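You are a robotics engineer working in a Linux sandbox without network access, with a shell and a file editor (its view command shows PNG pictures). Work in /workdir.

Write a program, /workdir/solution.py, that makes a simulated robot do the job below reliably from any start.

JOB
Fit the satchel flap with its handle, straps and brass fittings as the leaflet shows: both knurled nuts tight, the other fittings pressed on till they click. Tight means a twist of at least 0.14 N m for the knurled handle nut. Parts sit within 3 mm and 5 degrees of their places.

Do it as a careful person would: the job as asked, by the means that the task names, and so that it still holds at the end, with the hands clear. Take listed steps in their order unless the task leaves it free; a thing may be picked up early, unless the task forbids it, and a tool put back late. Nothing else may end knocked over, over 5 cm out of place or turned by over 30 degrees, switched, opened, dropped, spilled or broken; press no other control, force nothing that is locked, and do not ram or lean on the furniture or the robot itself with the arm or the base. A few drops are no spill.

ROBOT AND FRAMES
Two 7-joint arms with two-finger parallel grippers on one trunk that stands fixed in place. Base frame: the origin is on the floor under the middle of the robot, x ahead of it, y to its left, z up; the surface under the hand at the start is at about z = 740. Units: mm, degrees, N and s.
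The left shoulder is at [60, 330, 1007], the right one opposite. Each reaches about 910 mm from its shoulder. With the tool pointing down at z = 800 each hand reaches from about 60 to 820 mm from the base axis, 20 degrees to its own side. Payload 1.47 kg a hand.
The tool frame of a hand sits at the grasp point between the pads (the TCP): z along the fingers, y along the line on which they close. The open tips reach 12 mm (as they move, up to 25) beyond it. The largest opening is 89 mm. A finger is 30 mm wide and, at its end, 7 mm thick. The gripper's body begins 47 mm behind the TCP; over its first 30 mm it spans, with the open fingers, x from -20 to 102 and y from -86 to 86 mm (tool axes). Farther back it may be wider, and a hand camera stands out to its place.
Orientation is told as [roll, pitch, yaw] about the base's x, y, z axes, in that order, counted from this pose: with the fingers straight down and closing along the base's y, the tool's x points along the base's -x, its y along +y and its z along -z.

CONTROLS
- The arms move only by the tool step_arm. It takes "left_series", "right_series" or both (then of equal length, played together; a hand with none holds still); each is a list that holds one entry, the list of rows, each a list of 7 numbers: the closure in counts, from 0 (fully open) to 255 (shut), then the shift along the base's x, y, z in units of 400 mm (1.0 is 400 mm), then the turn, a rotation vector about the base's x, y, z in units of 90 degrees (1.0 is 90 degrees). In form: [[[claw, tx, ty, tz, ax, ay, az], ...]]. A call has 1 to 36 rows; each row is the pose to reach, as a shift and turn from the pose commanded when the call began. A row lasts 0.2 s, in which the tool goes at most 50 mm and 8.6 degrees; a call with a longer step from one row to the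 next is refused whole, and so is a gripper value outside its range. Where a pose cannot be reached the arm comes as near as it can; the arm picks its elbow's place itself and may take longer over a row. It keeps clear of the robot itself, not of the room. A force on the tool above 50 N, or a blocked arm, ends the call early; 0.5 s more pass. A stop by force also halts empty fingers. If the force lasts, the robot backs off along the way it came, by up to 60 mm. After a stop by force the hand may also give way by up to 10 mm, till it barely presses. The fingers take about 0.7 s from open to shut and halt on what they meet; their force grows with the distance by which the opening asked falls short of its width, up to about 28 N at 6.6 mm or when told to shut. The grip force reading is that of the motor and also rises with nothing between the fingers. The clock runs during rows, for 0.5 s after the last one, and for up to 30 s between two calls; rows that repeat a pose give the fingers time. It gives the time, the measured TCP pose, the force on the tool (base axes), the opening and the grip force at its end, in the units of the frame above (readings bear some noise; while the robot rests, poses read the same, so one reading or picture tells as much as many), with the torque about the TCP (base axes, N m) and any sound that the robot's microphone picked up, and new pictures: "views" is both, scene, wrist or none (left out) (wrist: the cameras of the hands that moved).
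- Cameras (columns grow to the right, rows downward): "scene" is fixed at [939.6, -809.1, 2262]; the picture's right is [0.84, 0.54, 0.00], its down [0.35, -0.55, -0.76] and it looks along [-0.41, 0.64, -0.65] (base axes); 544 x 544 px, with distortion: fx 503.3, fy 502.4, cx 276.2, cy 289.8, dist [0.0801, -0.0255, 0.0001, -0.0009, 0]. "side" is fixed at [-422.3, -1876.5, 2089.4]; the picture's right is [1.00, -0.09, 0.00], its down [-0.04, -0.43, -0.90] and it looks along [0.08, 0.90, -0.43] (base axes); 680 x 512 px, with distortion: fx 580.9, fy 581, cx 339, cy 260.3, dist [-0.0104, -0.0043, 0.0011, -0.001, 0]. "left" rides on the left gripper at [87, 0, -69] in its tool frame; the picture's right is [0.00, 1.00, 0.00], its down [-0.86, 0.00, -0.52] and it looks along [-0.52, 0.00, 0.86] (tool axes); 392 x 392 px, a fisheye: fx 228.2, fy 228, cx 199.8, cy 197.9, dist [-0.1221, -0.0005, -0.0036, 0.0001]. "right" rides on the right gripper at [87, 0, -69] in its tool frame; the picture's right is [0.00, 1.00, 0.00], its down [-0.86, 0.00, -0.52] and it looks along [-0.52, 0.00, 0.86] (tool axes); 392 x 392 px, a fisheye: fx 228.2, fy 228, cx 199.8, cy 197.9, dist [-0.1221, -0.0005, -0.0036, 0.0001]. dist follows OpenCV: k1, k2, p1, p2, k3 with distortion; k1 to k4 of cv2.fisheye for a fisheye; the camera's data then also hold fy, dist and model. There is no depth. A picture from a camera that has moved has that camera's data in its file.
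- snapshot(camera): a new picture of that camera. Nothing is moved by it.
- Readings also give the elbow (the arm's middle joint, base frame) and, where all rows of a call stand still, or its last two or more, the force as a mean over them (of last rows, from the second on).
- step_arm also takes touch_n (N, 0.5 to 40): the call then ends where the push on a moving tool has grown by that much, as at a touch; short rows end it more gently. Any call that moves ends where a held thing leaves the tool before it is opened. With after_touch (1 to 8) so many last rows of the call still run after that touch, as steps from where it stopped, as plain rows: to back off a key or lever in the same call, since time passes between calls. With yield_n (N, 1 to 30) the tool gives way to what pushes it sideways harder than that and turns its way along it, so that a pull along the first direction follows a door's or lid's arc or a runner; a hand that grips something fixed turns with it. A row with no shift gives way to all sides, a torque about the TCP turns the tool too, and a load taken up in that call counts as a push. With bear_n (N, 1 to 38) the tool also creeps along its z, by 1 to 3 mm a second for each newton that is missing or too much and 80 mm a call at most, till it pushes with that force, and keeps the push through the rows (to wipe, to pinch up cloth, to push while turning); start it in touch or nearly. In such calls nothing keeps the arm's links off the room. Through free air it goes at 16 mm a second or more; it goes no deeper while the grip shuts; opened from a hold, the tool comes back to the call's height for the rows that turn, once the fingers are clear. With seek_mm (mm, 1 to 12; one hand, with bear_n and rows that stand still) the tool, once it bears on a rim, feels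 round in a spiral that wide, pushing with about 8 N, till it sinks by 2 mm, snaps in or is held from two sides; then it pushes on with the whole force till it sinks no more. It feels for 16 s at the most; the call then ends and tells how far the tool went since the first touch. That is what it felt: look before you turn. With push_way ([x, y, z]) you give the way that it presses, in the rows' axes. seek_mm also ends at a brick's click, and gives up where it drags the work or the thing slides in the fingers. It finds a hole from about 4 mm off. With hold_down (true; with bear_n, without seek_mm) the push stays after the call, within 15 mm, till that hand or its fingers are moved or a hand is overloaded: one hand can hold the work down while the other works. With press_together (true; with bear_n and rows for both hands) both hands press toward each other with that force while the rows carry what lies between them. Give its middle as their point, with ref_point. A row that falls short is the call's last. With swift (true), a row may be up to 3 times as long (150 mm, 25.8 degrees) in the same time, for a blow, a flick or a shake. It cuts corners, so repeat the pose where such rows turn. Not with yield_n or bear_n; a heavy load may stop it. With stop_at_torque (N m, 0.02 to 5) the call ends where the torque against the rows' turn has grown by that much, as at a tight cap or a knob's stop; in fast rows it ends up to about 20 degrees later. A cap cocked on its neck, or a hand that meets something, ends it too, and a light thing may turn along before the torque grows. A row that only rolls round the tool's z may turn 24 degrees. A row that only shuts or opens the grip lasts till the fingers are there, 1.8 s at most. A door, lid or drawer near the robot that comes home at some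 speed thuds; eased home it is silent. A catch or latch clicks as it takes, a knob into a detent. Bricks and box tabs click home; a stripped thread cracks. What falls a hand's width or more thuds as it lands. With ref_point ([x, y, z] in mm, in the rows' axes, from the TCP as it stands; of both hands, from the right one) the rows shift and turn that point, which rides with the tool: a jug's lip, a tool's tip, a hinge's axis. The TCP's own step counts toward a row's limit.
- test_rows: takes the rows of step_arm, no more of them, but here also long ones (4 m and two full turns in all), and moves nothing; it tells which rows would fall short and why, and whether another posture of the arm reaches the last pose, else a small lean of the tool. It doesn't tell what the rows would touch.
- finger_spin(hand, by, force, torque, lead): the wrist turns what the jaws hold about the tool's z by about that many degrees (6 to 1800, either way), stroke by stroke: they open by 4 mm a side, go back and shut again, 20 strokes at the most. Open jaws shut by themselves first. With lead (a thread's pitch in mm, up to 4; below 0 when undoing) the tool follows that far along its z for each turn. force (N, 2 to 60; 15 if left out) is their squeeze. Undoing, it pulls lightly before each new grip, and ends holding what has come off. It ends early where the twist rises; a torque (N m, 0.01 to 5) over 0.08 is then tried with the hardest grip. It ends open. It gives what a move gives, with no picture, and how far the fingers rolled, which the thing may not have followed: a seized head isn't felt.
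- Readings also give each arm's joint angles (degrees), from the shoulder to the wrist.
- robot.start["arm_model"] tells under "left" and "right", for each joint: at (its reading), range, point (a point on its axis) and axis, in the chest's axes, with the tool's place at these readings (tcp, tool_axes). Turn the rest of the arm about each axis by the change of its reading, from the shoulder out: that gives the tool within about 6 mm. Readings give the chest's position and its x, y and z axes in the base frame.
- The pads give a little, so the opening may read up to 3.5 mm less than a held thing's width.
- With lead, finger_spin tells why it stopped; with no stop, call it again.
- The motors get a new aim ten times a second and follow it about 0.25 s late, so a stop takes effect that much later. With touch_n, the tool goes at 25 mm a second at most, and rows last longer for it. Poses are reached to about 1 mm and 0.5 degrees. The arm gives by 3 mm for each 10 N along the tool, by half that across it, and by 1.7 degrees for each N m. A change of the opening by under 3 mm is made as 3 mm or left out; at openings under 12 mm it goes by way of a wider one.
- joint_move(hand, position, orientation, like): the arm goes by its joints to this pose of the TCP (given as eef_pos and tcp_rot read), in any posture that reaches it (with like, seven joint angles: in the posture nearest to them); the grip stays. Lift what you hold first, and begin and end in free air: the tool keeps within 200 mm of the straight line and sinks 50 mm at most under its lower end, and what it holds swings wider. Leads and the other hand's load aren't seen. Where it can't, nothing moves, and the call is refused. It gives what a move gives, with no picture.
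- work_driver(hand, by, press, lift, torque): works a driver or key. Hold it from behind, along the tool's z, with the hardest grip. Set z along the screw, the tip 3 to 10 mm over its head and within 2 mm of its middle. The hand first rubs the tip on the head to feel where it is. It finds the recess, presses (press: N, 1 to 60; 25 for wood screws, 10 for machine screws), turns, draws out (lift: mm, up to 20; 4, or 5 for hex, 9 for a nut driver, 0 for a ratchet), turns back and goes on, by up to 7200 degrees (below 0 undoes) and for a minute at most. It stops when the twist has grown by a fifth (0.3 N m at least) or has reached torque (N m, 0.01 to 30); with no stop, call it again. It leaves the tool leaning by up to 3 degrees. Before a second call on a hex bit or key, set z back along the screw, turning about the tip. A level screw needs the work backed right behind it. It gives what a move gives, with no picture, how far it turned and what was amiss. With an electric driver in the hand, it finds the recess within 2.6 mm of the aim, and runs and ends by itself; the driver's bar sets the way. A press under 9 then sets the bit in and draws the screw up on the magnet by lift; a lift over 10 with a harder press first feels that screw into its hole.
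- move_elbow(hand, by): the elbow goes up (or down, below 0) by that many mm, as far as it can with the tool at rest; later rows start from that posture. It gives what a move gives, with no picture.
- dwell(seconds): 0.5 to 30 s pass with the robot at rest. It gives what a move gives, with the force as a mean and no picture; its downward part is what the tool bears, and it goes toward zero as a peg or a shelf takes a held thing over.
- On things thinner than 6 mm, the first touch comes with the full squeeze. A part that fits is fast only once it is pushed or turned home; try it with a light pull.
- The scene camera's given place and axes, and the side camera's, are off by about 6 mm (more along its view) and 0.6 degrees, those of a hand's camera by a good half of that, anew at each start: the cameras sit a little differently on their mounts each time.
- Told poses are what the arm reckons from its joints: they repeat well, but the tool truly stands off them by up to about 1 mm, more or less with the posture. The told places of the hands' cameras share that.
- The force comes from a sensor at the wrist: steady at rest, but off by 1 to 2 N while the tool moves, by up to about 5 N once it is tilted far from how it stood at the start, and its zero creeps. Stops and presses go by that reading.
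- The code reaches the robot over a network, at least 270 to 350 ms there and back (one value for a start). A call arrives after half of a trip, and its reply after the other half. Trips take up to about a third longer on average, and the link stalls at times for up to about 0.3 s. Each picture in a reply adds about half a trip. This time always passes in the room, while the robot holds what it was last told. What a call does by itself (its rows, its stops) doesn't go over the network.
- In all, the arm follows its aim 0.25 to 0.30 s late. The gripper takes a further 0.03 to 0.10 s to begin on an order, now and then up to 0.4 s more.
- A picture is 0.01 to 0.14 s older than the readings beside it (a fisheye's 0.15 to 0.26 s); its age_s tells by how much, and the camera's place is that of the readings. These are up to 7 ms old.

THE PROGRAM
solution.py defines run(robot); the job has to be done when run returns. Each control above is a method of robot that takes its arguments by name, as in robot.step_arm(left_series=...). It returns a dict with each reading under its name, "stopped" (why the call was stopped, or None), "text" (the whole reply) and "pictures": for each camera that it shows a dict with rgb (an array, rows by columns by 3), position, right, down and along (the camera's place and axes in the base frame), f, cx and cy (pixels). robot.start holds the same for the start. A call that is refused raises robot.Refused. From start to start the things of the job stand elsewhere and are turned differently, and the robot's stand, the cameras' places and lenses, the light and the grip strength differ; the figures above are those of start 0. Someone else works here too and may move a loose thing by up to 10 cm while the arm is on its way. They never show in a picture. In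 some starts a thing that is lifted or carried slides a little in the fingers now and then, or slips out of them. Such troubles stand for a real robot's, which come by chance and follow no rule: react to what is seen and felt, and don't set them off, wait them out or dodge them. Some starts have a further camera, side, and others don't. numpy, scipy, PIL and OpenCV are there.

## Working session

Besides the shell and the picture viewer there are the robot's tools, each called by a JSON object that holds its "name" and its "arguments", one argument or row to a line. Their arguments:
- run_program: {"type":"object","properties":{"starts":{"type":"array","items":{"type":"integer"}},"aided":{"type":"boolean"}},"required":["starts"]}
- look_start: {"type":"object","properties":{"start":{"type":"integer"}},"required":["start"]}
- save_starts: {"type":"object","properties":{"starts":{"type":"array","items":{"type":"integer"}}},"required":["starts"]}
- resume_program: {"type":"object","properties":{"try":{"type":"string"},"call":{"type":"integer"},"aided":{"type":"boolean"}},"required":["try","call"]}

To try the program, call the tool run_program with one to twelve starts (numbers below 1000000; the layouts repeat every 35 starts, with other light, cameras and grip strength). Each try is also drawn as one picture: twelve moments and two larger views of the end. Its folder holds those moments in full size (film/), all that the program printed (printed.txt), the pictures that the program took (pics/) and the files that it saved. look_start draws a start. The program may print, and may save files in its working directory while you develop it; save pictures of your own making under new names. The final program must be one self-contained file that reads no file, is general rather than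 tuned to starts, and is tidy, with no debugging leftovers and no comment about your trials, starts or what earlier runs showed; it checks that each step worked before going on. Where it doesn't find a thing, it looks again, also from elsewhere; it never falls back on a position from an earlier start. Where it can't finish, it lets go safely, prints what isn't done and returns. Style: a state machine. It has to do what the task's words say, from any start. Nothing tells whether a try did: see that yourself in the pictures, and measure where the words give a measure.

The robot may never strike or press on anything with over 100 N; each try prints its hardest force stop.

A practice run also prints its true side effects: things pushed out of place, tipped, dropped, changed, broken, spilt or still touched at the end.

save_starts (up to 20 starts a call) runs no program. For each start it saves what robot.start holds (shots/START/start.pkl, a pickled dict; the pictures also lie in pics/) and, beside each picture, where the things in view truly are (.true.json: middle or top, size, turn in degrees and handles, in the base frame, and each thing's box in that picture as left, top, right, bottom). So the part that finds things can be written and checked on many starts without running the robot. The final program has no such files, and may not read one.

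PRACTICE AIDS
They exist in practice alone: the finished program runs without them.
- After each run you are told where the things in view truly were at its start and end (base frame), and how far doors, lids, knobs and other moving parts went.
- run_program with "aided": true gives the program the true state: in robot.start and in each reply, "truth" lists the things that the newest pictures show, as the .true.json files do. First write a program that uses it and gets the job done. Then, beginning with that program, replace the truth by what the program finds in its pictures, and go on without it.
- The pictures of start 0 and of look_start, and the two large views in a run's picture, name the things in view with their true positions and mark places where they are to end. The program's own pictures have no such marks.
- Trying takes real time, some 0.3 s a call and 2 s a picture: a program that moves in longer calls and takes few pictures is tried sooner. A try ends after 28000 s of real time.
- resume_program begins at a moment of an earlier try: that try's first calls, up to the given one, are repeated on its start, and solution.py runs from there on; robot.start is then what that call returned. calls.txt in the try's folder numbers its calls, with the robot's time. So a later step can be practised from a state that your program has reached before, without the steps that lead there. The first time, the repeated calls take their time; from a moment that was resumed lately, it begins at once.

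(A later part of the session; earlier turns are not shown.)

```bash
cd /workdir; cat dev/p3_find.py dev/p5_arm.py
```

```text
# ---------------------------------------------------------------- finding things

def grid(low, high, spacing, z):
    """Points of a level patch; rows go with x, columns with y."""
    x, y = np.meshgrid(*(np.arange(a, b, spacing) for a, b in zip(low[:2], high[:2])), indexing='ij')
    return np.stack([x, y, np.full(x.shape, z)], -1)


def disc(radius):
    return cv2.getStructuringElement(cv2.MORPH_ELLIPSE, (2 * int(radius) + 1,) * 2)


def top_view(views, colour, points):
    """A colour's map at the points, each from the picture that shows it best; zero where none does."""
    merits = [view.merit(points[::4, ::4]) for view in views]
    best = np.argmax([cv2.erode(merit, np.ones((3, 3), np.uint8)) + 0.01 * merit for merit in merits], 0)
    best = best.repeat(4, 0).repeat(4, 1)[:points.shape[0], :points.shape[1]]
    found = np.zeros(best.shape + (2,), np.float32)
    for k, view in enumerate(views):
        some = points[best == k]
        found[best == k] = view.at(view.colours[colour], some) * view.sees(some)[:, None]
    return found


def colour_scores(views, shape, poses, stride=1):
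    """For each pose, the share of the shape's outline at which its colour ends."""
    merits = np.array([view.merit(poses[:, :3]) for view in views]) + 1e-9
    if shape is LEAFLET:
        merits = np.array([local(poses, view.eye)[:, 0] < 40 for view in views]) * merits ** 0.2
    total, weight, shown = np.zeros((3, len(poses)))
    for view, merit in zip(views, merits):
        for some in np.array_split(np.flatnonzero(merit >= 0.6 * merits.max(0)), 1 + len(poses) // 1000):
            inner, beside, foot = np.moveaxis(carry(poses[some], shape.probes[::stride]), 2, 0)
            near = ((beside - inner) * (view.eye - inner)).sum(-1, keepdims=True) > 0
            inner, outer = view.project(inner), view.project(np.where(near, foot, beside))
            seen = sample(view.clear, inner, cv2.INTER_NEAREST) & sample(view.clear, outer, cv2.INTER_NEAREST)
            inner, outer = (sample(view.colours[shape.colour], uv) for uv in (inner, outer))
            fits = seen * inner[..., 0] * np.clip(inner[..., 1] - outer[..., 1], 0, 1)
            total[some] += merit[some] * fits.sum(1)
            weight[some] += merit[some] * seen.sum(1)
            shown[some] = np.maximum(shown[some], seen.mean(1))
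    return total / (weight + 1e-12) * ramp(shown, 0.1, 0.5)


def spot(views, shape, low, high, z, most, allowed=None, yaws=None):
    """Rough poses within a patch at which the shape's colour and outline show, the best first."""
    points = grid(low, high, shape.grain, z)
    likely, tint = cv2.split(top_view(views, shape.colour, points + shape.probes[0, 0, 2] * UP))
    breadth = np.ptp(shape.corners, axis=0).min()
    stands_out = cv2.morphologyEx(tint, cv2.MORPH_TOPHAT, disc((breadth / 2 + 8) / shape.grain)) > 0.4
    seeds = points[cv2.dilate(np.uint8((likely > 0.35) & stands_out), disc(shape.hollow / shape.grain)) > 0]
    if allowed:
        seeds = seeds[allowed(seeds)]
    if yaws is None:
        last = 360 if shape.tip else 180 if shape.period else 1
        yaws = np.arange(0, last, min(np.degrees(1.5 * shape.grain / shape.radius), 10))
    poses = np.hstack([np.repeat(seeds, len(yaws), 0), np.tile(yaws, len(seeds))[:, None]])
    if not len(poses):
        return []
    if len(poses) > 6000:
        poses = poses[np.argsort(-colour_scores(views, shape, poses, 1 + len(shape.probes) // 12))[:6000]]
    scores, found = colour_scores(views, shape, poses), []
    poses, scores = poses[scores > 0.2], scores[scores > 0.2]
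    while len(poses) and len(found) < most:
        pose = poses[scores.argmax()]
        alike = shape.covers(pose, poses, shape.grain) | (apart(pose, poses) < 0.3 * shape.radius)
        top = alike & (scores > 0.95 * scores.max()) & (np.abs(poses[:, 3] - pose[3]) < 12)
        found.append(poses[top].mean(0))
        poses, scores = poses[~alike], scores[~alike]
    return found


def edge_scores(views, shape, poses, blur, centre):
    """For each pose near the centre one, the mean evidence for the shape's edges."""
    total, count = np.zeros(len(poses)), 0
    for view in views:
        points, tangents = shape.edges(local(centre, view.eye))
        shown = view.sees(carry(centre, points))
        points, tangents = points[shown], carry((0, 0, 0, centre[3]), tangents[shown])
        if shown.any():
            _, normals = view.across(carry(centre, points), tangents)
            strength = view.edge_strength(view.project(carry(poses, points)), normals, blur)
            total, count = total + (strength / (strength + 0.25)).sum(1), count + len(points)
    return total / max(count, 10)


def fit_edges(views, shape, pose, reach):
    """The pose within reach (x, y, z, yaw, in its own axes) at which the edges fit best, and their score."""
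    pose, score = np.array(pose, float), 0.0
    reach = np.array(reach, float) * (1, 1, 1, shape.period > 0)
    step = np.array([1.0, 1.0, 1.0, np.degrees(1.0 / shape.radius)])
    for blur, shrink in ((1.2, 1.0), (0.6, 0.4), (0.6, 0.16), (0.6, 0.06)):
        counts = np.ceil(reach / (step * shrink) - 1e-6).astype(int)
        moves = np.array(list(itertools.product(*(range(-n, n + 1) for n in counts)))) * step * shrink
        poses = np.column_stack([carry(pose, moves[:, :3]), pose[3] + moves[:, 3]])
        scores = edge_scores(views, shape, poses, blur, pose)
        pose, score = poses[scores.argmax()], scores.max()
        reach = np.minimum(reach, 1.2 * step * shrink)
    return pose, score


def best_views(views, point):
    merits = np.array([view.merit(point[:3]) for view in views])
    return [views[k] for k in np.argsort(-merits)[:2] if merits[k] >= 0.7 * merits.max()]


def coverage(view, shape, pose):
    """The share of the part's top that has its colour."""
    points = carry(pose, shape.probes[:, 0])
    seen = view.sees(points)
    return view.at(view.colours[shape.colour], points)[seen, 0].sum() / max(seen.sum(), 1)


def spill(view, shape, pose):
    """The share of a band around a brass part that is brass too, as it is around a piece of something larger."""
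    points, tangents, _, high = shape.rims[0]
    band = carry(pose, points + 7 * np.cross(tangents, UP) + high / 2 * UP)
    seen = view.sees(band)
    return (shape.colour == 'brass') * view.at(view.colours['brass'], band)[seen, 0].sum() / max(seen.sum(), 1)


def judge(views, shape, pose):
    """A rough pose made exact, with a score for how well colour and edges agree with it."""
    views, options = best_views(views, pose), []
    for flip in (0, 180) if shape.period == 360 else (0,):
        middle = (shape.rims[0][0].max(0) + shape.rims[0][0].min(0)) * (flip > 0)
        start = compose(pose, np.append(middle, flip))
        fitted, edges = fit_edges(views, shape, start, (5, 3, 0, np.degrees(3 / shape.radius)))
        colour = colour_scores(views, shape, fitted[None])[0] ** 0.5 * (1 - 1.3 * spill(views[0], shape, fitted))
        options.append((edges * colour, fitted))
    return max(options, key=lambda option: option[0])


def silhouette_scores(view, shape, poses):
    """For poses near each other, of one yaw: how many more brass pixels than others the part would cover."""
    zoom, centre = 3, poses.mean(0)
    origin, half = view.project(centre[:3]), int(zoom * 2 * (shape.radius + 16))
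    pixels = origin + grid((-half, -half), (half + 1, half + 1), 1, 0)[..., 1::-1] / zoom
    brass = sample(view.clear * (2 * view.colours['yellow'][..., 0] - 1), pixels)
    silhouette = np.zeros_like(brass)
    for points in shape.lumps:
        outline = (view.project(carry(centre, points)) - origin) * zoom + half
        cv2.fillConvexPoly(silhouette, cv2.convexHull(outline.round().astype(np.int32)), zoom ** -2)
    return sample(cv2.filter2D(brass, -1, silhouette), (view.project(poses[:, :3]) - origin) * zoom + half)


def socket_score(view, shape, pose):
    """How much darker than their surroundings the part's sockets are, where the picture should show them."""
    score = 0.0
    for points in shape.sockets:
        points = carry(pose, points)
        facing = unit(np.cross(points[3] - points[0], points[1] - points[0])) @ unit(view.eye - points[0])
        light = np.log(view.at(view.rgb, points).mean(1) + 6)
        score += max(facing, 0) * np.clip(np.sort(light[1:])[1] - light[0] - 0.2, -0.3, 0.5)
    return score


def fit_posture(views, shape, point, top):
    """The shape and pose, near a point of a mat, that best explain pictures of a brass part from several sides.
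    In doubt its top points as given. Its shine makes it look a little higher than it is."""
    height, options = TABLE + 1, []
    spots = np.vstack([grid(point - 10, point + 10, 0.4, z).reshape(-1, 3) for z in height + np.linspace(-2, 2, 5)])
    for posture in postures(shape):
        for yaw in np.arange(0, posture.period or 1, 5.0):
            poses = np.column_stack([spots, np.full(len(spots), yaw)])
            scores = sum(silhouette_scores(view, posture, poses) for view in views) - 5 * (spots[:, 2] - height) ** 2
            pose = poses[scores.argmax()]
            score = scores.max() + 150 * sum(socket_score(view, posture, pose) for view in views)
            options.append((score + 30 * max(posture.top(yaw) @ top, 0), posture, np.r_[pose[:2], TABLE, yaw]))
    note('  postures', [(s.tip, round(max(o[0] for o in options if o[1] is s))) for s in postures(shape)])
    return max(options, key=lambda option: option[0])[1:]


def stitches_in(view, flap, reach):
    """Which points of the flap's stitch line show within reach of where they are expected, and their pixels."""
    points, tangents = carry(flap, STITCHES[0] + STITCH_HEIGHT * UP), carry((0, 0, 0, flap[3]), STITCHES[1])
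    normals, offsets = np.cross(tangents, UP), np.arange(-reach - 2, reach + 2.01, 0.2)
    patch = (points[:, None, None] + offsets[:, None, None] * normals[:, None, None]
             + np.linspace(-2, 2, 7)[:, None] * tangents[:, None, None])
    profile = view.at(np.log(view.rgb[..., 1] + 10), patch).mean(-1)
    ridge = profile[:, 10:-10] - np.maximum(profile[:, :-20], profile[:, 20:])
    bulge = profile[:, 10:-10] - (profile[:, :-20] + profile[:, 20:]) / 2
    offsets, peak = offsets[10:-10], ridge.argmax(1)[:, None]
    weights = np.clip(bulge - 0.4 * np.take_along_axis(bulge, peak, 1), 0, None) + 1e-9
    weights *= np.abs(offsets - offsets[peak]) < 1.1
    found = points + normals * (weights @ offsets / weights.sum(1))[:, None]
    shown = view.sees(points) & (unit(view.eye - points)[:, 2] > 0.45)
    return shown & (ridge.max(1) > 0.12) & (np.abs(offsets[peak[:, 0]]) < reach - 0.3), view.project(found)


def fit_stitches(views, flap, doubt, mount=None, reaches=(6, 3, 2)):
    """The flap's pose from its stitch line, starting from one that is off by about doubt (x, y, yaw).
    Given a mount, the camera's mount is fitted too. Also tells how many points of the line agree."""
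    start = np.r_[flap[:2], flap[3], () if mount is None else mount]
    spread = np.r_[doubt, () if mount is None else (4, 4, 4, 0.4, 0.4, 0.4)]

    def pose_in(guess):
        return np.r_[guess[:2], TABLE, guess[2]]

    def misses(guess):
        found = []
        for view, (shown, pixels) in zip(views, sightings):
            if mount is not None:
                view.remount(guess[3:])
            uv, normals = view.across(carry(pose_in(guess), STITCHES[0][shown] + STITCH_HEIGHT * UP),
                                      carry((0, 0, 0, guess[2]), STITCHES[1][shown]))
            found.append(((pixels[shown] - uv) * normals).sum(1))
        return np.concatenate(found)

    guess = start
    for reach in reaches:
        sightings = [stitches_in(view, pose_in(guess), reach) for view in views]
        guess = least_squares(lambda g: np.r_[misses(g), 0.5 * (g - start) / spread], guess,
                              loss='soft_l1', f_scale=0.3, x_scale=spread, max_nfev=25).x
        agreeing = int((np.abs(misses(guess)) < 0.6).sum())
    return pose_in(guess), guess[3:], agreeing


# ---------------------------------------------------------------- the arms

class Arm:
    """One arm with its gripper and camera. It keeps track of the pose last commanded."""
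    SPAN = 643.0        # greatest distance from the shoulder to the wrist
    SPRING = 0.2        # how far the hand gives outward for each newton that it presses down with
    SWING = 164.0       # greatest angle between the camera's side and the way out from the shoulder

    def __init__(self, robot, hand):
        self.robot, self.hand, self.reply = robot, hand, robot.start
        self.side = -1 if hand == 'left' else 1
        self.shoulder = np.array(robot.start['chest position']) + (60, -330 * self.side, 0)
        self.hub = np.array([540.0, -200 * self.side, 1030, 15 * self.side, 0, 0])
        self.parking = np.array([520.0, 400, 1030, 9, 0, 0] if hand == 'left' else [330.0, -640, 1060, -49, 0, 0])
        self.closure, self.mount, self.clicks, self.stuck = 0.0, np.zeros(6), 0, False
        self.most_cramp = 80.0      # how much nearer the hand may come than is good for the elbow
        self.balance = white_balance(robot.start['pictures'][hand]['rgb'])
        self.take_stock()

    def read(self, name):
        return np.array(self.reply[f'{self.hand}_{name}'], float)

    @property
    def axes(self):
        return Rotation.from_euler('xyz', self.read('tcp_rot'), degrees=True).as_matrix() * (-1, 1, -1)

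    @property
    def stance(self):
        _, y, z = self.axes.T
        ahead = unit(np.cross(UP, y))
        return self.unwound(np.r_[self.read('eef_pos'), bearing(ahead), np.degrees(np.arcsin([z @ ahead, -y[2]]))])

    @property
    def opening(self):
        return float(self.read('gripper_width'))

    def take_stock(self):
        self.aim, self.aim_axes, self.samples = self.read('eef_pos'), self.axes, 1

    def outward(self, point):
        return bearing(np.asarray(point, float)[..., :3] - self.shoulder)

    def unwound(self, stance):
        """The same stance, its facing counted so that the wrist need not pass its limit."""
        stance = np.array(stance, float)
        stance[..., 3] = self.outward(stance) + wrap(stance[..., 3] - self.outward(stance))
        return stance

    def wrist(self, stances):
        """The wrist's places, counted from the shoulder."""
        return np.asarray(stances)[..., :3] - 247 * tool_axes(stances)[..., 2] - self.shoulder

    def slack(self, stances):
        """By how much the arm could reach farther; below zero where it cannot take the stance."""
        link = self.wrist(stances)
        axial = (link * tool_axes(stances)[..., 2]).sum(-1)
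        radial = np.sqrt(np.maximum((link * link).sum(-1) - axial ** 2, 0))
        return self.SPAN - np.hypot(radial - 76, axial)

    def cramp(self, stances):
        """By how much the hand is nearer than where the elbow begins to stick out behind the robot's flank."""
        link = self.wrist(stances)
        fold = np.interp(-self.side * bearing(link), (-30, 0, 25), (415, 460, 505))
        return np.clip(fold - np.hypot(apart(link, (0, 0)) + 51, link[..., 2] - 293), 0, None)

    def sprawl(self, points):
        """By what angle the arm swings farther out to its side than leaves the elbow over free floor."""
        return np.clip(-self.side * self.outward(points) - 22, 0, None)

    def winding(self, stances):
        return np.abs(wrap(stances[..., 3] - self.outward(stances)))

    def bend(self, stances):
        """By what angle the fingers point below the forearm's line. Near zero the wrist swings wildly."""
        link, span = self.wrist(stances), self.SPAN - np.maximum(self.slack(stances), 0)
        dip = 0.21 - np.arcsin(unit(link)[..., 2]) + np.arccos(np.clip((span ** 2 + 30221) / (690 * span), -1, 1))
        below = -heading(bearing(link)) * np.sin(dip)[..., None] - UP * np.cos(dip)[..., None]
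        return np.degrees(np.arcsin((tool_axes(stances)[..., 2] * below).sum(-1)))

    def strain(self, stances):
        """How awkward it is for the arm to take the stances from above; NEVER where it cannot."""
        above, bend, winding = drawn_back(stances, 60), self.bend(stances), self.winding(stances)
        slack, cramp = np.minimum(self.slack(stances) - 3, self.slack(above)), self.cramp(above)
        able = (slack > 1) & (cramp < self.most_cramp) & (winding < self.SWING)
        able &= bend > np.where(np.abs(stances[..., 4:]).max(-1) > 56, 10, -15)
        strain = np.clip(12 - slack, 0, None) + 0.3 * cramp + 1.2 * np.clip(22 - bend, 0, None) + (winding / 80) ** 4
        return np.where(able, strain, NEVER)

    def within_reach(self, stances, spare=1.0, cramp=np.inf, bend=-np.inf):
        """The stances, moved toward the shoulder or away from it as far as it takes to reach them,
        and leaning less where the wrist would be bent by less than given."""
        stances = np.array(stances, float)
        for _ in range(4):
            lean = np.linalg.norm(stances[..., 4:], axis=-1) + 1e-9
            stances[..., 4:] *= np.clip(1 - 0.5 * (bend - self.bend(stances)) / lean, 0, 1)[..., None]
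            shift = np.minimum(self.slack(stances) - spare, 0) + np.maximum(self.cramp(stances) - cramp, 0)
            stances[..., :3] += heading(self.outward(stances)) * shift[..., None]
        return stances

    def spread(self, stances, step, swing=8.0):
        """The way through the stances, cut into steps no longer than given."""
        stances, way = self.unwound(stances), []
        for a, b in zip(stances, stances[1:]):
            count = max(np.linalg.norm((b - a)[:3]) / step, np.linalg.norm((b - a)[3:]) / swing, 1)
            way.append(np.linspace(a, b, int(np.ceil(count)) + 1)[1:])
        return np.vstack(way)

    def rows_to(self, stances):
        return np.hstack([stances[:, :3] - self.aim, rotvec_of(tool_axes(stances) @ self.aim_axes.T)])

    def series(self, rows):
        rows = [[self.closure] + [float(v) for v in np.r_[row[:3] / 400, row[3:] / 90]] for row in rows]
        return {self.hand + '_series': [rows]}

    def send(self, rows, **options):
        """Plays rows of shifts and turns from the commanded pose; tells why they were stopped, if so."""
        self.reply = self.robot.step_arm(**self.series(rows), **options)
        self.aim, self.aim_axes = self.aim + rows[-1][:3], turn(rows[-1][3:]) @ self.aim_axes
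        miss = self.read('eef_pos') - self.aim
        if self.reply['stopped'] or 'bear_n' in options or np.linalg.norm(miss) > 4:
            self.take_stock()
        elif np.linalg.norm(self.read('ft_force')) < 2.5 and np.abs(rows[-1]).max() > 1.5:
            self.samples += 1
            self.aim = self.aim + miss / self.samples
            self.aim_axes = turn(rotvec_of(self.axes @ self.aim_axes.T) / self.samples) @ self.aim_axes
        self.clicks += any(line.startswith('heard') and ('snap' in line or 'click' in line)
                           for line in self.reply['text'].splitlines())
        if 'something outside' in (self.reply['stopped'] or ''):
            self.most_cramp, self.stuck = max(min(self.most_cramp, self.cramp(self.stance)) - 30, 10), True
        if 'left the tool' in (self.reply['stopped'] or ''):
            raise Trouble('the part slipped out of the fingers')
        return self.reply['stopped']

    def follow(self, stances, step=40.0, swing=8.0, rest=0, **options):
        """Goes through the stances; tells why it was stopped on the way, if so."""
        way = self.spread(np.vstack([self.stance, stances]), step, swing)
        way = np.vstack([way] + [way[-1:]] * rest)
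        parts = np.array_split(way, int(np.ceil(len(way) / min(170 // swing, 36))))
        for part in parts:
            asked = {name: value for name, value in options.items() if name != 'views' or part is parts[-1]}
            if self.send(self.rows_to(part), **asked):
                break
        return self.reply['stopped']

    def can_follow(self, stances):
        """Asks the robot whether the way through the stances would get to its end."""
        way = stances[np.linspace(0, len(stances) - 1, 12).round().astype(int)]
        rows = self.rows_to(way)
        for before, rotvec in zip(rows[:, 3:], rows[1:, 3:]):
            rotvec -= 360 * unit(rotvec) * (np.linalg.norm(rotvec - before) > 180)
        verdict = self.robot.test_rows(**self.series(rows))['text']
        note('  TEST', verdict) if 'short' in verdict else 0
        return not re.search(rf'fall short: row [\d, ]*{len(way)} ', verdict)

    def go(self, stances, **options):
        """Goes through the stances, and makes sure that it got there."""
        goal = np.atleast_2d(stances)[-1]
        for way in (stances, goal):
            if self.follow(way, **options):
                raise Trouble(self.reply['stopped'])
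            miss = self.stance - self.unwound(goal)
            if np.linalg.norm(miss[:3]) < 2 and np.abs(miss[3:]).max() < 2:
                return
            self.take_stock()
        self.stuck = True
        raise Trouble(f'the {self.hand} arm fell short of its aim')

    def spin(self, angle, per_row, **options):
        """Turns about the fingers, anticlockwise seen from above; tells why it was stopped, if so."""
        angles = np.linspace(0, angle, int(np.ceil(abs(angle) / per_row)) + 1)[1:, None]
        return self.send(np.hstack([np.zeros((len(angles), 3)), -angles * self.aim_axes[:, 2]]), **options)

    def ask_opening(self, width):
        self.closure = float(np.clip(255 * (1 - width / 89), 0, 255))

    def grip(self, width):
        self.ask_opening(width)
        self.send(np.zeros((1, 6)))

    def bear(self, force, before):
        """Goes from pushing down with one force to another. The arm gives outward under a load,
        so it draws inward by as much."""
        inward = -self.SPRING * (force - before) * heading(self.outward(self.stance))
        self.send(np.tile(np.r_[inward, 0, 0, 0], (5, 1)), bear_n=force, push_way=[0, 0, -1])
        note('  bear', force, self.stance.round(1), self.read('ft_force'), self.clicks)

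    def feel_for_hole(self):
        self.send(np.zeros((6, 6)), bear_n=8, seek_mm=4, push_way=[0, 0, -1])
        self.send(np.zeros((5, 6)), bear_n=1, push_way=[0, 0, -1])

    @property
    def leaning(self):
        """Whether the elbow has wandered from its posture, which leans it away from the robot's flank."""
        way = self.outward(self.stance)
        swivel = -self.side * (self.read('joint angles')[2] + 0.17 * (self.stance[3] - way) + 0.45 * way)
        return not -28 < swivel < 6

    def straighten(self, stance):
        """Goes by the joints to an upright stance in free air, with the elbow above the hand."""
        way = float(self.outward(stance))
        self.reply = self.robot.joint_move(
            hand=self.hand, position=[float(v) for v in stance[:3]], orientation=[0, 0, float(wrap(stance[3] + 180))],
            like=[self.side * (way - 6), 4, self.side * 6, 102, 0, 74, -self.side * float(wrap(stance[3] - way))])
        self.stuck = False
        self.take_stock()
        if self.reply['stopped']:
            raise Trouble(self.reply['stopped'])

    def view(self):
        """The picture of the last reply, or a new one."""
        if self.hand not in self.reply.get('pictures', {}):
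            self.reply = {**self.reply, **self.robot.snapshot(camera=self.hand)}
        return View(self.reply['pictures'][self.hand], self)
```

```bash
cd /workdir; cat dev/p6_bench.py; 
```

```text
# ---------------------------------------------------------------- the bench

class Thing:
    """A loose part, with the pose in which it was last seen or left. A stray one may not lie flat."""
    top = UP    # where its top pointed when the fingers let go

    def __init__(self, shape, pose, score=1.0):
        self.shape, self.pose, self.score, self.stray = shape, np.array(pose, float), score, False


@functools.cache
def tool_points(opening):
    """Points all over the hand, its camera and the wrist, in the tool's axes."""
    knuckles = 42 + opening / 2
    bulky = [((-20, 20), (-knuckles, knuckles), (-77, -47)), ((-30, 30), (-62, 62), (-150, -60)),
             ((30, 104), (-18, 18), (-90, -50)), ((-50, -30), (-25, 25), (-105, -62))]
    points = [box_points(box, 4 if box[2][0] > -20 else 9) for box in finger_boxes(opening)]
    points += [box_points(box, 14) for box in bulky] + [box_points(((-45, 45), (-45, 45), (-290, -150)), 30)]
    return np.vstack(points)


def underside(shape, margin=0.0):
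    return box_points((*zip(shape.corners.min(0) - margin, shape.corners.max(0) + margin), (0, 0)), 4)


class Bench:
    """What stands on the bench, and where."""
    CELL = 2.0
    CLUTTER = 45.0      # height allowed for what is seen but not known
    FLOOR = 20.0        # height that an empty hand allows everywhere for low things that may have been moved
    ON_FLAP = 7.0       # height at which parts that have strayed onto the flap are looked for

    def __init__(self, flap):
        self.flap, self.leaflets = flap, []
        self.loose, self.fitted, self.suspects, self.homes = [], [], [], []
        self.low, self.high = flap[:2] - (400, 720), flap[:2] + (420, 520)
        self.points = grid(self.low, self.high, self.CELL, TABLE)
        self.slopes = self.clutter = self.inside = np.zeros(self.points.shape[:2], np.float32)
        self.mat = np.zeros(self.points.shape[:2], bool)

    def at(self, chart, points):
        cells = np.rint((points[..., :2] - self.low) / self.CELL).astype(int)
        return chart[np.clip(cells[..., 0], 0, chart.shape[0] - 1), np.clip(cells[..., 1], 0, chart.shape[1] - 1)]

    @property
    def racks(self):
        """Shapes and poses of the racks, told from the strips that first lay on them."""
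        loads = {shape: [home.pose for home in self.homes if home.shape in strips and home.pose[2] > TABLE + 10]
                 for shape, strips in RACKS.items()}
        return [(shape, np.r_[np.mean(poses, 0)[:2], TABLE, poses[0][3]]) for shape, poses in loads.items() if poses]

    def pose_of(self, place):
        return compose(self.flap, np.array(place.pose, float))

    def standing(self, without=None):
        """Shapes and poses of all the known things but the leaflets."""
        return ([(FLAP, self.flap)] + self.racks + [(place.shape, self.pose_of(place)) for place in self.fitted]
                + [(thing.shape, thing.pose) for thing in self.loose if thing is not without])

    def heights(self, margin, without=None):
        """A chart of heights above the table, everything widened by margin."""
        chart = self.clutter * self.CLUTTER
        tops = [(pose[2] + high - TABLE, carry(pose, level(outline)))
                for shape, pose in self.standing(without) for outline, high in shape.bulk]
        for high, outline in sorted(tops, key=lambda top: top[0]):
            cells = np.rint((outline[:, 1::-1] - self.low[::-1]) / self.CELL * 8).astype(np.int32)
            cv2.fillPoly(chart, [cells], float(high), shift=3)
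        return cv2.dilate(chart, disc(margin / self.CELL))

    def headroom(self, chart, stances, in_tool):
        """For each stance, how far points that ride with the tool stay above a chart."""
        points = stances[:, None, :3] + in_tool @ np.swapaxes(tool_axes(stances), 1, 2)
        return (points[..., 2] - TABLE - self.at(chart, points)).min(1)

    def shade(self, view):
        """Leaves the leaflets, and what they hide, out of a picture."""
        across, up = np.linspace(-214, 214, 11), np.linspace(-2, LEAFLET_SIZE[1] + 4, 9)
        for leaflet in self.leaflets:
            face = carry(leaflet, on_leaflet(across[:, None], up))
            for i, j in np.ndindex(len(across) - 1, len(up) - 1):
                view.hide(face[i:i + 2, j:j + 2].reshape(-1, 3))
        return view

    def find_leaflets(self, views):
        poses = spot(views, LEAFLET, self.flap[:2] + (0, -1000), self.flap[:2] + (340, 250), TABLE, 4,
                     yaws=np.arange(-24, 25, 2.0))
        self.leaflets = [pose for pose in poses if colour_scores(views, LEAFLET, pose[None])[0] > 0.8]
        self.slopes = np.full(self.slopes.shape, -100.0, np.float32)
        for leaflet in self.leaflets:
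            depth, across, _ = np.moveaxis(local(leaflet, self.points), -1, 0)
            face = np.minimum((depth + 12) * np.tan(np.radians(LEAFLET_SLOPE)), LEAFLET.height + 10)
            self.slopes = np.maximum(self.slopes, np.where(LEAFLET.covers(leaflet, self.points, 12), face, -100))

    def find_top(self, views):
        """Charts the distance from the bench's front edge, and its bare mats; tells where other things show."""
        wood = top_view(views, 'wood', self.points)[..., 0] > 0.5
        grey, light = cv2.split(top_view(views, 'mat', self.points))
        front = median_filter(wood.argmax(0), 401, mode='reflect')
        self.inside = self.CELL * (np.arange(len(wood))[:, None] - front)
        self.mat = (grey > 0.5) & (self.inside > 0)
        self.mat &= np.abs(light - np.median(light[self.mat])) < 0.4
        return ~self.mat & ~wood & (self.inside > 8) & np.any([view.sees(self.points) for view in views], 0)

    def unfitted(self, view, colour):
        """A picture without the fitted parts of a colour, which could be taken for loose ones."""
        view = copy.copy(view)
        view.clear = view.clear.copy()
        for place in self.fitted:
            for outline, high in place.shape.bulk if place.shape.colour == colour else ():
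                wider = level(outline + 2.5 * unit(outline - outline.mean(0)))
                view.hide(carry(self.pose_of(place), np.vstack([wider, wider + high * UP])))
        return view

    def may_lie(self, shape, points):
        """Whether a part may lie at these points of the table's, the flap's or the racks' height."""
        rise = points[..., 2] - TABLE
        racked = not self.homes or np.any([rack.covers(pose, points, 12) for rack, pose in self.racks], 0)
        borne = np.where(rise == self.ON_FLAP, FLAP.covers(self.flap, points, 5),
                         ~FLAP.covers(self.flap, points, -5) & ((rise == 0) | (rise == RACK_HEIGHT) & racked))
        return borne & (self.at(self.inside, points) > 0.25 * shape.radius - 9)

    def search(self, views, shape, low, high, most):
        """Matches for this shape within a patch of the bench, doubtful ones too."""
        views = [self.unfitted(view, shape.colour) for view in views]
        patches = [(low, high, TABLE + rise) for rise in (0, RACK_HEIGHT)[:1 + (shape in RACKED)]]
        patches.append((np.maximum(low[:2], self.flap[:2] - 180), np.minimum(high[:2], self.flap[:2] + 180),
                        TABLE + self.ON_FLAP))
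        found = [judge(views, shape, pose) for patch in patches if (patch[1] - patch[0])[:2].min() > 20
                 for pose in spot(views, shape, *patch, most, functools.partial(self.may_lie, shape))]
        return [Thing(shape, pose, score) for score, pose in found if score > 0.7 * shape.sure]

    def credit(self, views, match):
        """How far a match is to be believed."""
        shape, pose = match.shape, match.pose
        seen = np.any([view.sees(carry(pose, shape.probes[:, 0])) for view in views], 0).mean()
        racked = pose[2] > TABLE + 10 and (not self.homes or any(rack.covers(at, pose) for rack, at in self.racks))
        return match.score * seen + 0.08 * racked - 0.2 * any(apart(pose, suspect) < 25 for suspect in self.suspects)

    def clashes(self, match, without=None):
        """Whether a match lies within another part. A clear one may have fallen onto the frame or the lock."""
        bearers = (FRAME, LOCK) if match.score > match.shape.sure + 0.06 else ()
        return any(thing.shape.covers(thing.pose, match.pose, 3)
                   for thing in self.loose if thing is not without and thing.shape not in bearers)

    def candidates(self, views, shape, low, high, most):
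        """Matches in all the postures that need a model of their own; a tipped brass part passes for an upright one."""
        return [match for posture in postures(shape)[:1 if shape.lumps else None]
                for match in self.search(views, posture, low, high, most)]

    def recognise(self, view, thing):
        """Takes a part's pose from a picture, where it was or within a hand's breadth; tells whether it showed."""
        before, shape = thing.pose, thing.shape.upright if thing.shape.lumps else thing.shape
        score, pose = judge([self.unfitted(view, shape.colour)], shape, before)
        found = [Thing(shape, pose, score)] if self.may_lie(shape, before[:3]) or not thing.stray else []
        if score < shape.sure + 0.2 or thing.stray:
            found += self.candidates([view], shape, before - 140, before + 140, 10)
        found = [match for match in found if match.score > shape.sure and not self.clashes(match, thing)]
        note('  seen', [(match.shape.tip, match.pose.round().tolist(), round(match.score, 2)) for match in found[:5]] if len(found) > 1 else '')
        if found:
            match = max(found, key=functools.partial(self.credit, [view]))
            thing.shape, thing.pose, period = match.shape, match.pose, match.shape.period
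            thing.pose[3] = before[3] + (wrap(match.pose[3] - before[3], period) if period else 0)
            thing.stray |= thing.pose[2] == TABLE + self.ON_FLAP
        return bool(found)

    def find_parts(self, views, places):
        """Lists the parts for these places afresh, and charts what else lies about."""
        strange, self.loose = self.find_top(views), []
        for shape in LARGEST_FIRST:
            wanted = sum(place.shape is shape for place in places)
            found = self.candidates(views, shape, self.low + 60, self.high - 60, 3 + 5 * wanted) if wanted else []
            for match in sorted(found, key=functools.partial(self.credit, views), reverse=True):
                if wanted and not self.clashes(match):
                    match.stray = min((apart(match.pose, home.pose) for home in self.homes), default=0) > 8
                    self.loose.append(match)
                    wanted -= 1
        self.homes = self.homes or [Thing(thing.shape, thing.pose) for thing in self.loose]
        self.clutter = np.zeros_like(self.clutter)
        self.mat |= (self.heights(12) > 0) & (self.inside > 10)
        strange &= (self.heights(16) == 0) & (self.slopes < 0)
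        self.clutter = np.float32(cv2.morphologyEx(np.uint8(strange), cv2.MORPH_OPEN, disc(3)))
```

```bash
cd /workdir; cat dev/p7_plan.py
```

```text
# ---------------------------------------------------------------- planning

# How the fingers take a part: side is the tool's facing less the part's yaw, shift how far off its grip,
# wider by how much it is wider between them than at its grip, and snug by how much less they open than usual.
Grasp = namedtuple('Grasp', 'side pitch shift roll wider snug', defaults=(0.0,) * 6)
# What an arm does with a part: it brings it to the pose goal. That is its place, or else a spot on a bare mat,
# and then ferry is the grasp in which the part is left there.
Move = namedtuple('Move', 'cost arm grasp goal ferry')
TIPS_APART = 6      # the opening at which both fingertips rest on a strip


def holding(shape, poses, grasp):
    """The stances in which the fingers hold a part; pitched fingers hold it near their lower corner."""
    poses = np.asarray(poses, float)
    facing, way = poses[..., 3] + shape.grip[3] + grasp.side, 1 if grasp.pitch >= 0 else -1
    behind = way * np.interp(abs(grasp.pitch), (0, 10, 20, 45, 55), (15, 7, 3.5, 0, -1)) - grasp.shift
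    pivot = 7.0 if grasp.roll else 0.0
    corner = carry(poses, shape.grip[:3] + pivot * UP) - behind * heading(facing)
    in_tool = (-15 * way, 0, tip_reach(shape.width + grasp.wider) - pivot)
    return stance_for(corner, in_tool, facing, grasp.pitch, grasp.roll)


def tumbles(shape):
    """Pairs of grasps, for taking a tipped part and for leaving it, that turn it by a quarter toward upright."""
    if shape.upright is HANDLE:
        return [(Grasp(side, roll=-12 * way), Grasp(side, roll=70 * way)) for side, way in ((0, 1), (180, -1))]
    if shape.tip == 180:
        return [(Grasp(side, 58), Grasp(side, -32)) for side in shape.sides]
    return [(Grasp(0, 0, 8), Grasp(0, 60))]


def open_for(shape, grasp=Grasp()):
    return round(shape.width + grasp.wider - grasp.snug + (24 if shape.upright is HANDLE else 12))


def on_table(pose):
    return np.r_[pose[:2], TABLE, pose[3]]


def turned(pose, angles):
    return pose + np.outer(angles, (0, 0, 0, 1))


class Planner:
    """Finds grasps and ways for one part, among the things now on the bench. After setbacks it varies its choice."""
    EASY = 30.0     # cost of a stance that is still comfortable
    DETOURS = [np.zeros(6)] + [np.r_[length * heading(way), 0, 0, 0]
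                               for length in (45, 100, 170, 250) for way in range(0, 360, 45)]

    def __init__(self, bench, thing=None, setbacks=0):
        self.bench, self.thing, self.setbacks = bench, thing, setbacks
        self.bare, self.tight, self.wide = (bench.heights(margin, thing) for margin in (0, 2, 8))
        self.taken = cv2.dilate(np.uint8(~bench.mat | (self.wide > 0)), disc(2))

    @property
    def perched(self):
        """Whether the part has strayed onto something or against it, and so may lie aslant."""
        thing = self.thing
        return thing.stray and self.bench.at(self.taken, carry(thing.pose, underside(thing.shape, 4))).any()

    def portraits(self, arm):
        """Stances for looking closely at a stray brass part from three sides; None if that is not to be done."""
        thing, swings = self.thing, np.array([-110, 0, 110])
        stances = stance_for(np.r_[thing.pose[:2], TABLE + 46], (0, 0, 0), arm.outward(thing.pose) + swings, 0, 0)
        fit = thing.stray and thing.shape.lumps and not self.perched and arm.strain(stances).max() < NEVER
        return stances if fit else None

    def propped_side(self, stance):
        """On which side of the fingers the highest thing by a stray strip stands: 1 for right, -1 for left."""
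        points = carry(self.thing.pose, underside(self.thing.shape, 8))
        weights = self.bench.at(self.bare, points) ** 4
        return -1 if weights @ local(stance[:4], points)[:, 1] > 0 else 1

    def cost(self, arm, stances, opening):
        """How awkward the stances are; NEVER for those that the arm cannot take."""
        costs = arm.strain(stances)
        able = costs < NEVER
        tight, wide, leaflets = (self.bench.headroom(chart, stances[able], tool_points(opening))
                                 for chart in (self.tight, self.wide, self.bench.slopes))
        costs[able] += (NEVER * (leaflets < 0) + 15 * np.clip(-tight, 0, 20) + np.clip(-wide, 0, 15)
                        + np.clip(25 - leaflets, 0, None))
        return costs

    def taking(self, grasp):
        """The stances for taking the part where it lies. Around a stray one the fingers go as deep as they can."""
        shape, pose = self.thing.shape, self.thing.pose
        if not self.thing.stray:
            return holding(shape, pose, grasp)
        stances = np.atleast_2d(holding(shape, on_table(pose), grasp))
        room = np.min([self.bench.headroom(self.bare, stances, tool_points(opening))
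                       for opening in (round(shape.width + grasp.wider) + 3, open_for(shape, grasp))], 0)
        return raised(stances, np.clip(0.5 - room, 0, None)).reshape(np.shape(grasp.side) + (6,))

    def room_between(self, stances, width):
        """How far the space between the fingertips stays above other things."""
        gap = box_points(((-15, 15), (-width / 2, width / 2), (tip_reach(width),) * 2), 2)
        return self.bench.headroom(self.tight, stances, gap)

    def shortfall(self, grasp, stances):
        """By how much other things keep the fingertips above a stray part's underside."""
        shape, pose = self.thing.shape, self.thing.pose
        under = carry(pose, shape.grip[:3]) + grasp.shift * (shape in LEATHER) * heading(stances[..., 3])
        lowest = holding(shape, on_table(pose), grasp)[..., 2] + self.bench.at(self.bare, under)
        return np.clip(stances[..., 2] - lowest, 0, None)

    def takings(self, arm, grasp):
        """The grasp from each of its sides, with its cost. A stray part is best taken where nothing else
        stands high under the fingers or between them."""
        shape, grasp = self.thing.shape, grasp._replace(side=np.atleast_1d(grasp.side))
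        stances = self.taking(grasp)
        costs = self.cost(arm, stances, open_for(shape, grasp)) + 5 * abs(grasp.shift) / shape.span
        costs += 8 * self.setbacks * np.random.default_rng(self.setbacks + round(abs(grasp.shift))).random(len(costs))
        if self.thing.stray:
            costs += 3 * np.clip(-self.room_between(stances, shape.width + grasp.wider), 0, None)
            costs += 10 * self.shortfall(grasp, stances)
        return [(cost, grasp._replace(side=side)) for cost, side in zip(costs, grasp.side)]

    def supposing(self, pose, stray):
        """A planner for the part as it would be at another pose."""
        later = copy.copy(self)
        later.thing = Thing(self.thing.shape, pose)
        later.thing.stray = stray
        return later

    def way_out(self, arm, grasp):
        """For a strip that lies too close to something for a finger to get beside it: the stances through which
        fingertips on its middle drag it clear, or at least clearer. Otherwise None."""
        bench, shape, pose = self.bench, self.thing.shape, self.thing.pose
        if shape not in RACKED or not self.thing.stray or self.shortfall(grasp, self.taking(grasp)) < 3:
            return None
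        floor, clearer = bench.at(self.bare, carry(pose, underside(shape))).min(), None
        start = raised(holding(shape, on_table(pose), grasp._replace(shift=0)), floor + 3.5)
        for length, way in itertools.product((18, 30, 50, 75), range(0, 360, 15)):
            shifts = np.outer(np.linspace(0, length, 7), np.r_[heading(pose[3] + way), 0, 0, 0])
            beneath = bench.at(self.tight, carry(pose + shifts[:, :4], underside(shape)))
            overlaps = np.clip(beneath - floor, 0, None).sum(1)
            if overlaps.max() <= 1.2 * overlaps[0] and self.cost(arm, start + shifts, TIPS_APART).max() < 2 * self.EASY:
                later = self.supposing(pose + (1 - 5 / length) * shifts[-1, :4], True)
                if later.shortfall(grasp, later.taking(grasp)) < 1:
                    return start + shifts
                if clearer is None and overlaps[-1] < 0.65 * overlaps[0]:
                    clearer = start + shifts
        return clearer

    def move(self, arms, target):
        """What is best done next with the part, or None."""
        if self.thing.shape.tip:
            return self.tumble(arms, target) or self.ferry(arms, target)
        direct, doubtful = self.direct(arms[0], target), self.perched or self.thing.stray and self.thing.shape.lumps
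        return direct if direct and not doubtful else self.ferry(arms, target) or direct

    def direct(self, arm, target):
        """The best way to take the part straight to its place, or None."""
        shape, moves = self.thing.shape, []
        goals = turned(target, np.arange(0, 360, shape.period or 15))
        for pitch in (0, 5, 10) if shape in LEATHER else (0, 15, 20) if shape is CAP else (0,):
            for taking, grasp in sorted(self.takings(arm, Grasp(shape.sides, pitch)))[:2]:
                costs = self.cost(arm, holding(shape, goals, grasp), open_for(shape) - 4)
                moves.append(Move(taking + costs.min() + pitch, arm, grasp, goals[costs.argmin()], None))
        best = min(moves, key=lambda move: move.cost)
        return best if best.cost < NEVER else None

    def ferry(self, arms, target):
        """The best way to bring the part to a bare spot within the first arm's reach, or None."""
        shape = self.thing.shape
        grasps = [Grasp(shape.sides, pitch) for pitch in (0, 10, 20, 28, 35, 42, 49, 55)]
        if shape in (KEEPER, FRAME, LOCK):
            wider = np.ptp(shape.corners[:, 0]) - shape.width
            grasps += [grasp._replace(side=shape.sides + 90, wider=wider) for grasp in grasps]
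        if shape is HANDLE:
            grasps += [Grasp(shape.sides, roll=roll) for roll in (-28, -18, 18, 28)]
        if self.thing.stray:
            grasps += [Grasp(shape.sides, 0, share * shape.span, snug=snug)
                       for share in np.linspace(-1, 1, 9) for snug in (0, 7)]
        return self.first_possible(arms, target, NEVER, [
            (cost + 1.5 * (grasp.pitch + grasp.snug) + 0.5 * abs(grasp.roll) + 25 * bool(grasp.wider) + 12 * rank,
             rank, grasp, grasp)
            for rank, arm in enumerate(arms) for sides in grasps for cost, grasp in self.takings(arm, sides)])

    def tumble(self, arms, target):
        """The best way to turn a tipped part toward upright and leave it on a bare spot, or None."""
        return self.first_possible(arms, target, 2 * self.EASY + 8 * self.setbacks, [
            (self.takings(arms[0], grasp)[0][0], 0, grasp, leaving) for grasp, leaving in tumbles(self.thing.shape)])

    def first_possible(self, arms, target, limit, options):
        for cost, rank, grasp, leaving in sorted(options)[:8]:
            goal = self.free_spot(arms[rank], grasp, leaving, arms[0], target) if cost < limit else None
            if goal is not None:
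                return Move(cost, arms[rank], grasp, goal, leaving)
        return None

    def free_spot(self, arm, grasp, leaving, fitter, target):
        """A pose in which arm can leave the part, for fitter to go on with it; or None. It is on a bare mat,
        or else where such a part lay on its rack."""
        bench, shape, options = self.bench, self.thing.shape, []
        stride, swing, length = (7, 20.0, 18) if leaving == grasp else (5, 10.0, 30)
        spots, breadth = bench.points[::stride, ::stride][self.taken[::stride, ::stride] == 0], shape.width / 2 + 16
        fingers = carry(shape.grip, box_points(((-length, length), (-breadth, breadth), (0, 0)), 6))
        stood_up = shape.upright is HANDLE and leaving != grasp
        footprint = carry(shape.grip, underside(HANDLE, 2)) if stood_up else np.vstack([underside(shape), fingers])
        for yaw in np.arange(0, 360, swing):
            poses = np.column_stack([spots, np.full(len(spots), yaw)])
            stances, next_stances = holding(shape, poses, leaving), holding(shape, poses, Grasp(0))
            costs = (apart(poses, self.thing.pose) + 0.3 * arm.winding(stances) + 10 * arm.strain(stances)
                     + 10 * fitter.cramp(raised(next_stances, 60)) + 30 * arm.sprawl(poses))
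            able = (costs < NEVER) & (arm.slack(stances) > 15) & (fitter.slack(next_stances) > 25)
            able[able] = bench.at(self.taken, carry(poses[able], footprint)).max(1) == 0
            options += [(costs[k], poses[k]) for k in np.flatnonzero(able)]
        poses = [pose for _, pose in sorted(options, key=lambda option: option[0])[:1200]]
        poses = list(np.roll(poses, -8 * self.setbacks, 0)[::1 + len(poses) // 400])
        poses += [pose for home in bench.homes if home.shape is shape in RACKED and not bench.clashes(home, self.thing)
                  for pose in turned(home.pose, (0, 180))]
        opening = open_for(shape, grasp)
        for pose in poses:
            stance = holding(shape, pose, leaving)
            if leaving != grasp:
                stance[2] = pose[2] + 10 - (tool_points(opening) @ tool_axes(stance)[2]).min()
            if self.cost(arm, stance[None], opening)[0] < self.EASY and (
                    leaving != grasp or self.supposing(pose, bool(shape.tip)).can_go_on(fitter, target)):
                return pose
        return None

    def can_go_on(self, arm, target):
        if self.thing.shape.tip:
            return any(self.cost(arm, self.taking(grasp)[None], open_for(self.thing.shape))[0] < self.EASY
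                       for grasp, _ in tumbles(self.thing.shape))
        return self.direct(arm, target) is not None

    def room_under(self, arm, load):
        """How far the hand should sink for its fingers to touch, or a load that lay flat.
        Rolled fingers are left room to open."""
        rolled = abs(arm.stance[5]) > 5
        points = tool_points(open_for(self.thing.shape) if rolled else int(np.ceil(arm.opening)))
        points = points if self.thing.stray else np.vstack([points, load])
        return self.bench.headroom(self.bare, arm.stance[None], points)[0] + (0 if rolled else 4)

    def stroke(self, arm, target):
        """The widest run of facings, from high to low, through which the fingers can turn a nut."""
        facings = arm.outward(target) + np.arange(150, -151, -5.0)
        stances = holding(NUT, target, Grasp(facings - target[3]))
        free = self.bench.headroom(self.bench.slopes, stances, tool_points(open_for(NUT))) > 4
        runs = np.split(np.arange(len(free)), np.flatnonzero(np.diff(free)) + 1)
        run = max((run for run in runs if free[run[0]]), key=len, default=[0])
        run = run[max(0, len(run) // 2 - 17):][:35]
        return facings[run[0]], facings[run[-1]]

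    def route(self, arm, goal, load=None):
        """A way to the goal, or to a stance above it, on which hand and load clear everything. A load, given by
        its points in the tool's axes, goes slowly, low and round things, so that it would not fall far."""
        bench, start, body = self.bench, arm.stance, tool_points(int(np.ceil(arm.opening)))
        if load is None:
            chart, clearance, pace = np.maximum(bench.heights(5), bench.FLOOR), 15, 3
        else:
            chart, shape, body = bench.heights(8, self.thing), self.thing.shape, np.vstack([body, load])
            clearance, pace = max(4 + shape.radius / 50, 0.65 * (shape.height - shape.grip[2])), 2
        chart = np.maximum(chart, bench.slopes)

        def lifted(way, points):
            return way[:, 2] + np.clip(clearance - bench.headroom(chart, way, points), 0, None)

        def laid_out(detours, points):
            way = np.vstack([start, arm.spread([start, start + detours[0], goal + detours[1], goal], 10, 2.6)])
            way = arm.within_reach(way, **limits)
            for _ in range(2):
                way[:, 2] = maximum_filter1d(lifted(way, points), 7)
                way = arm.within_reach(way, **limits)
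            return way

        def effort(detours):
            way = laid_out(detours, body[::5])
            total = len(way) + np.abs(np.diff(np.r_[start[2], way[:, 2], goal[2]])).sum() / 5
            total += (np.clip(arm.sprawl(way) - max(arm.sprawl(start), arm.sprawl(goal)), 0, None) ** 2).sum()
            if load is not None:
                middles = way[:, :3] + tool_axes(way) @ load.mean(0)
                total += (((middles[:, 2] - TABLE - self.thing.shape.height / 2) / 10) ** 2).sum()
                total += np.clip(20 + self.thing.shape.radius / 3 - bench.at(bench.inside, middles), 0, None).sum()
            return total

        end = arm.within_reach(np.r_[goal[:2], lifted(goal[None], body), goal[3:]])
        limits = {'cramp': max(arm.cramp(start), arm.cramp(end)), 'bend': min(arm.bend(start), arm.bend(end), 25) - 5}
        detours = (self.DETOURS[0],) * 2
        if load is not None or laid_out(detours, body)[:, 2].max() > max(start[2], end[2]) + 40:
            detours = min(zip(self.DETOURS, self.DETOURS), key=effort)
            detours = min(itertools.product(detours[:1], self.DETOURS), key=effort)
            detours = min(itertools.product(self.DETOURS, detours[1:]), key=effort)
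        way = laid_out(detours, body)
        return np.vstack([way[:1], way[:1], way[pace::pace], way[-1:], end])
```

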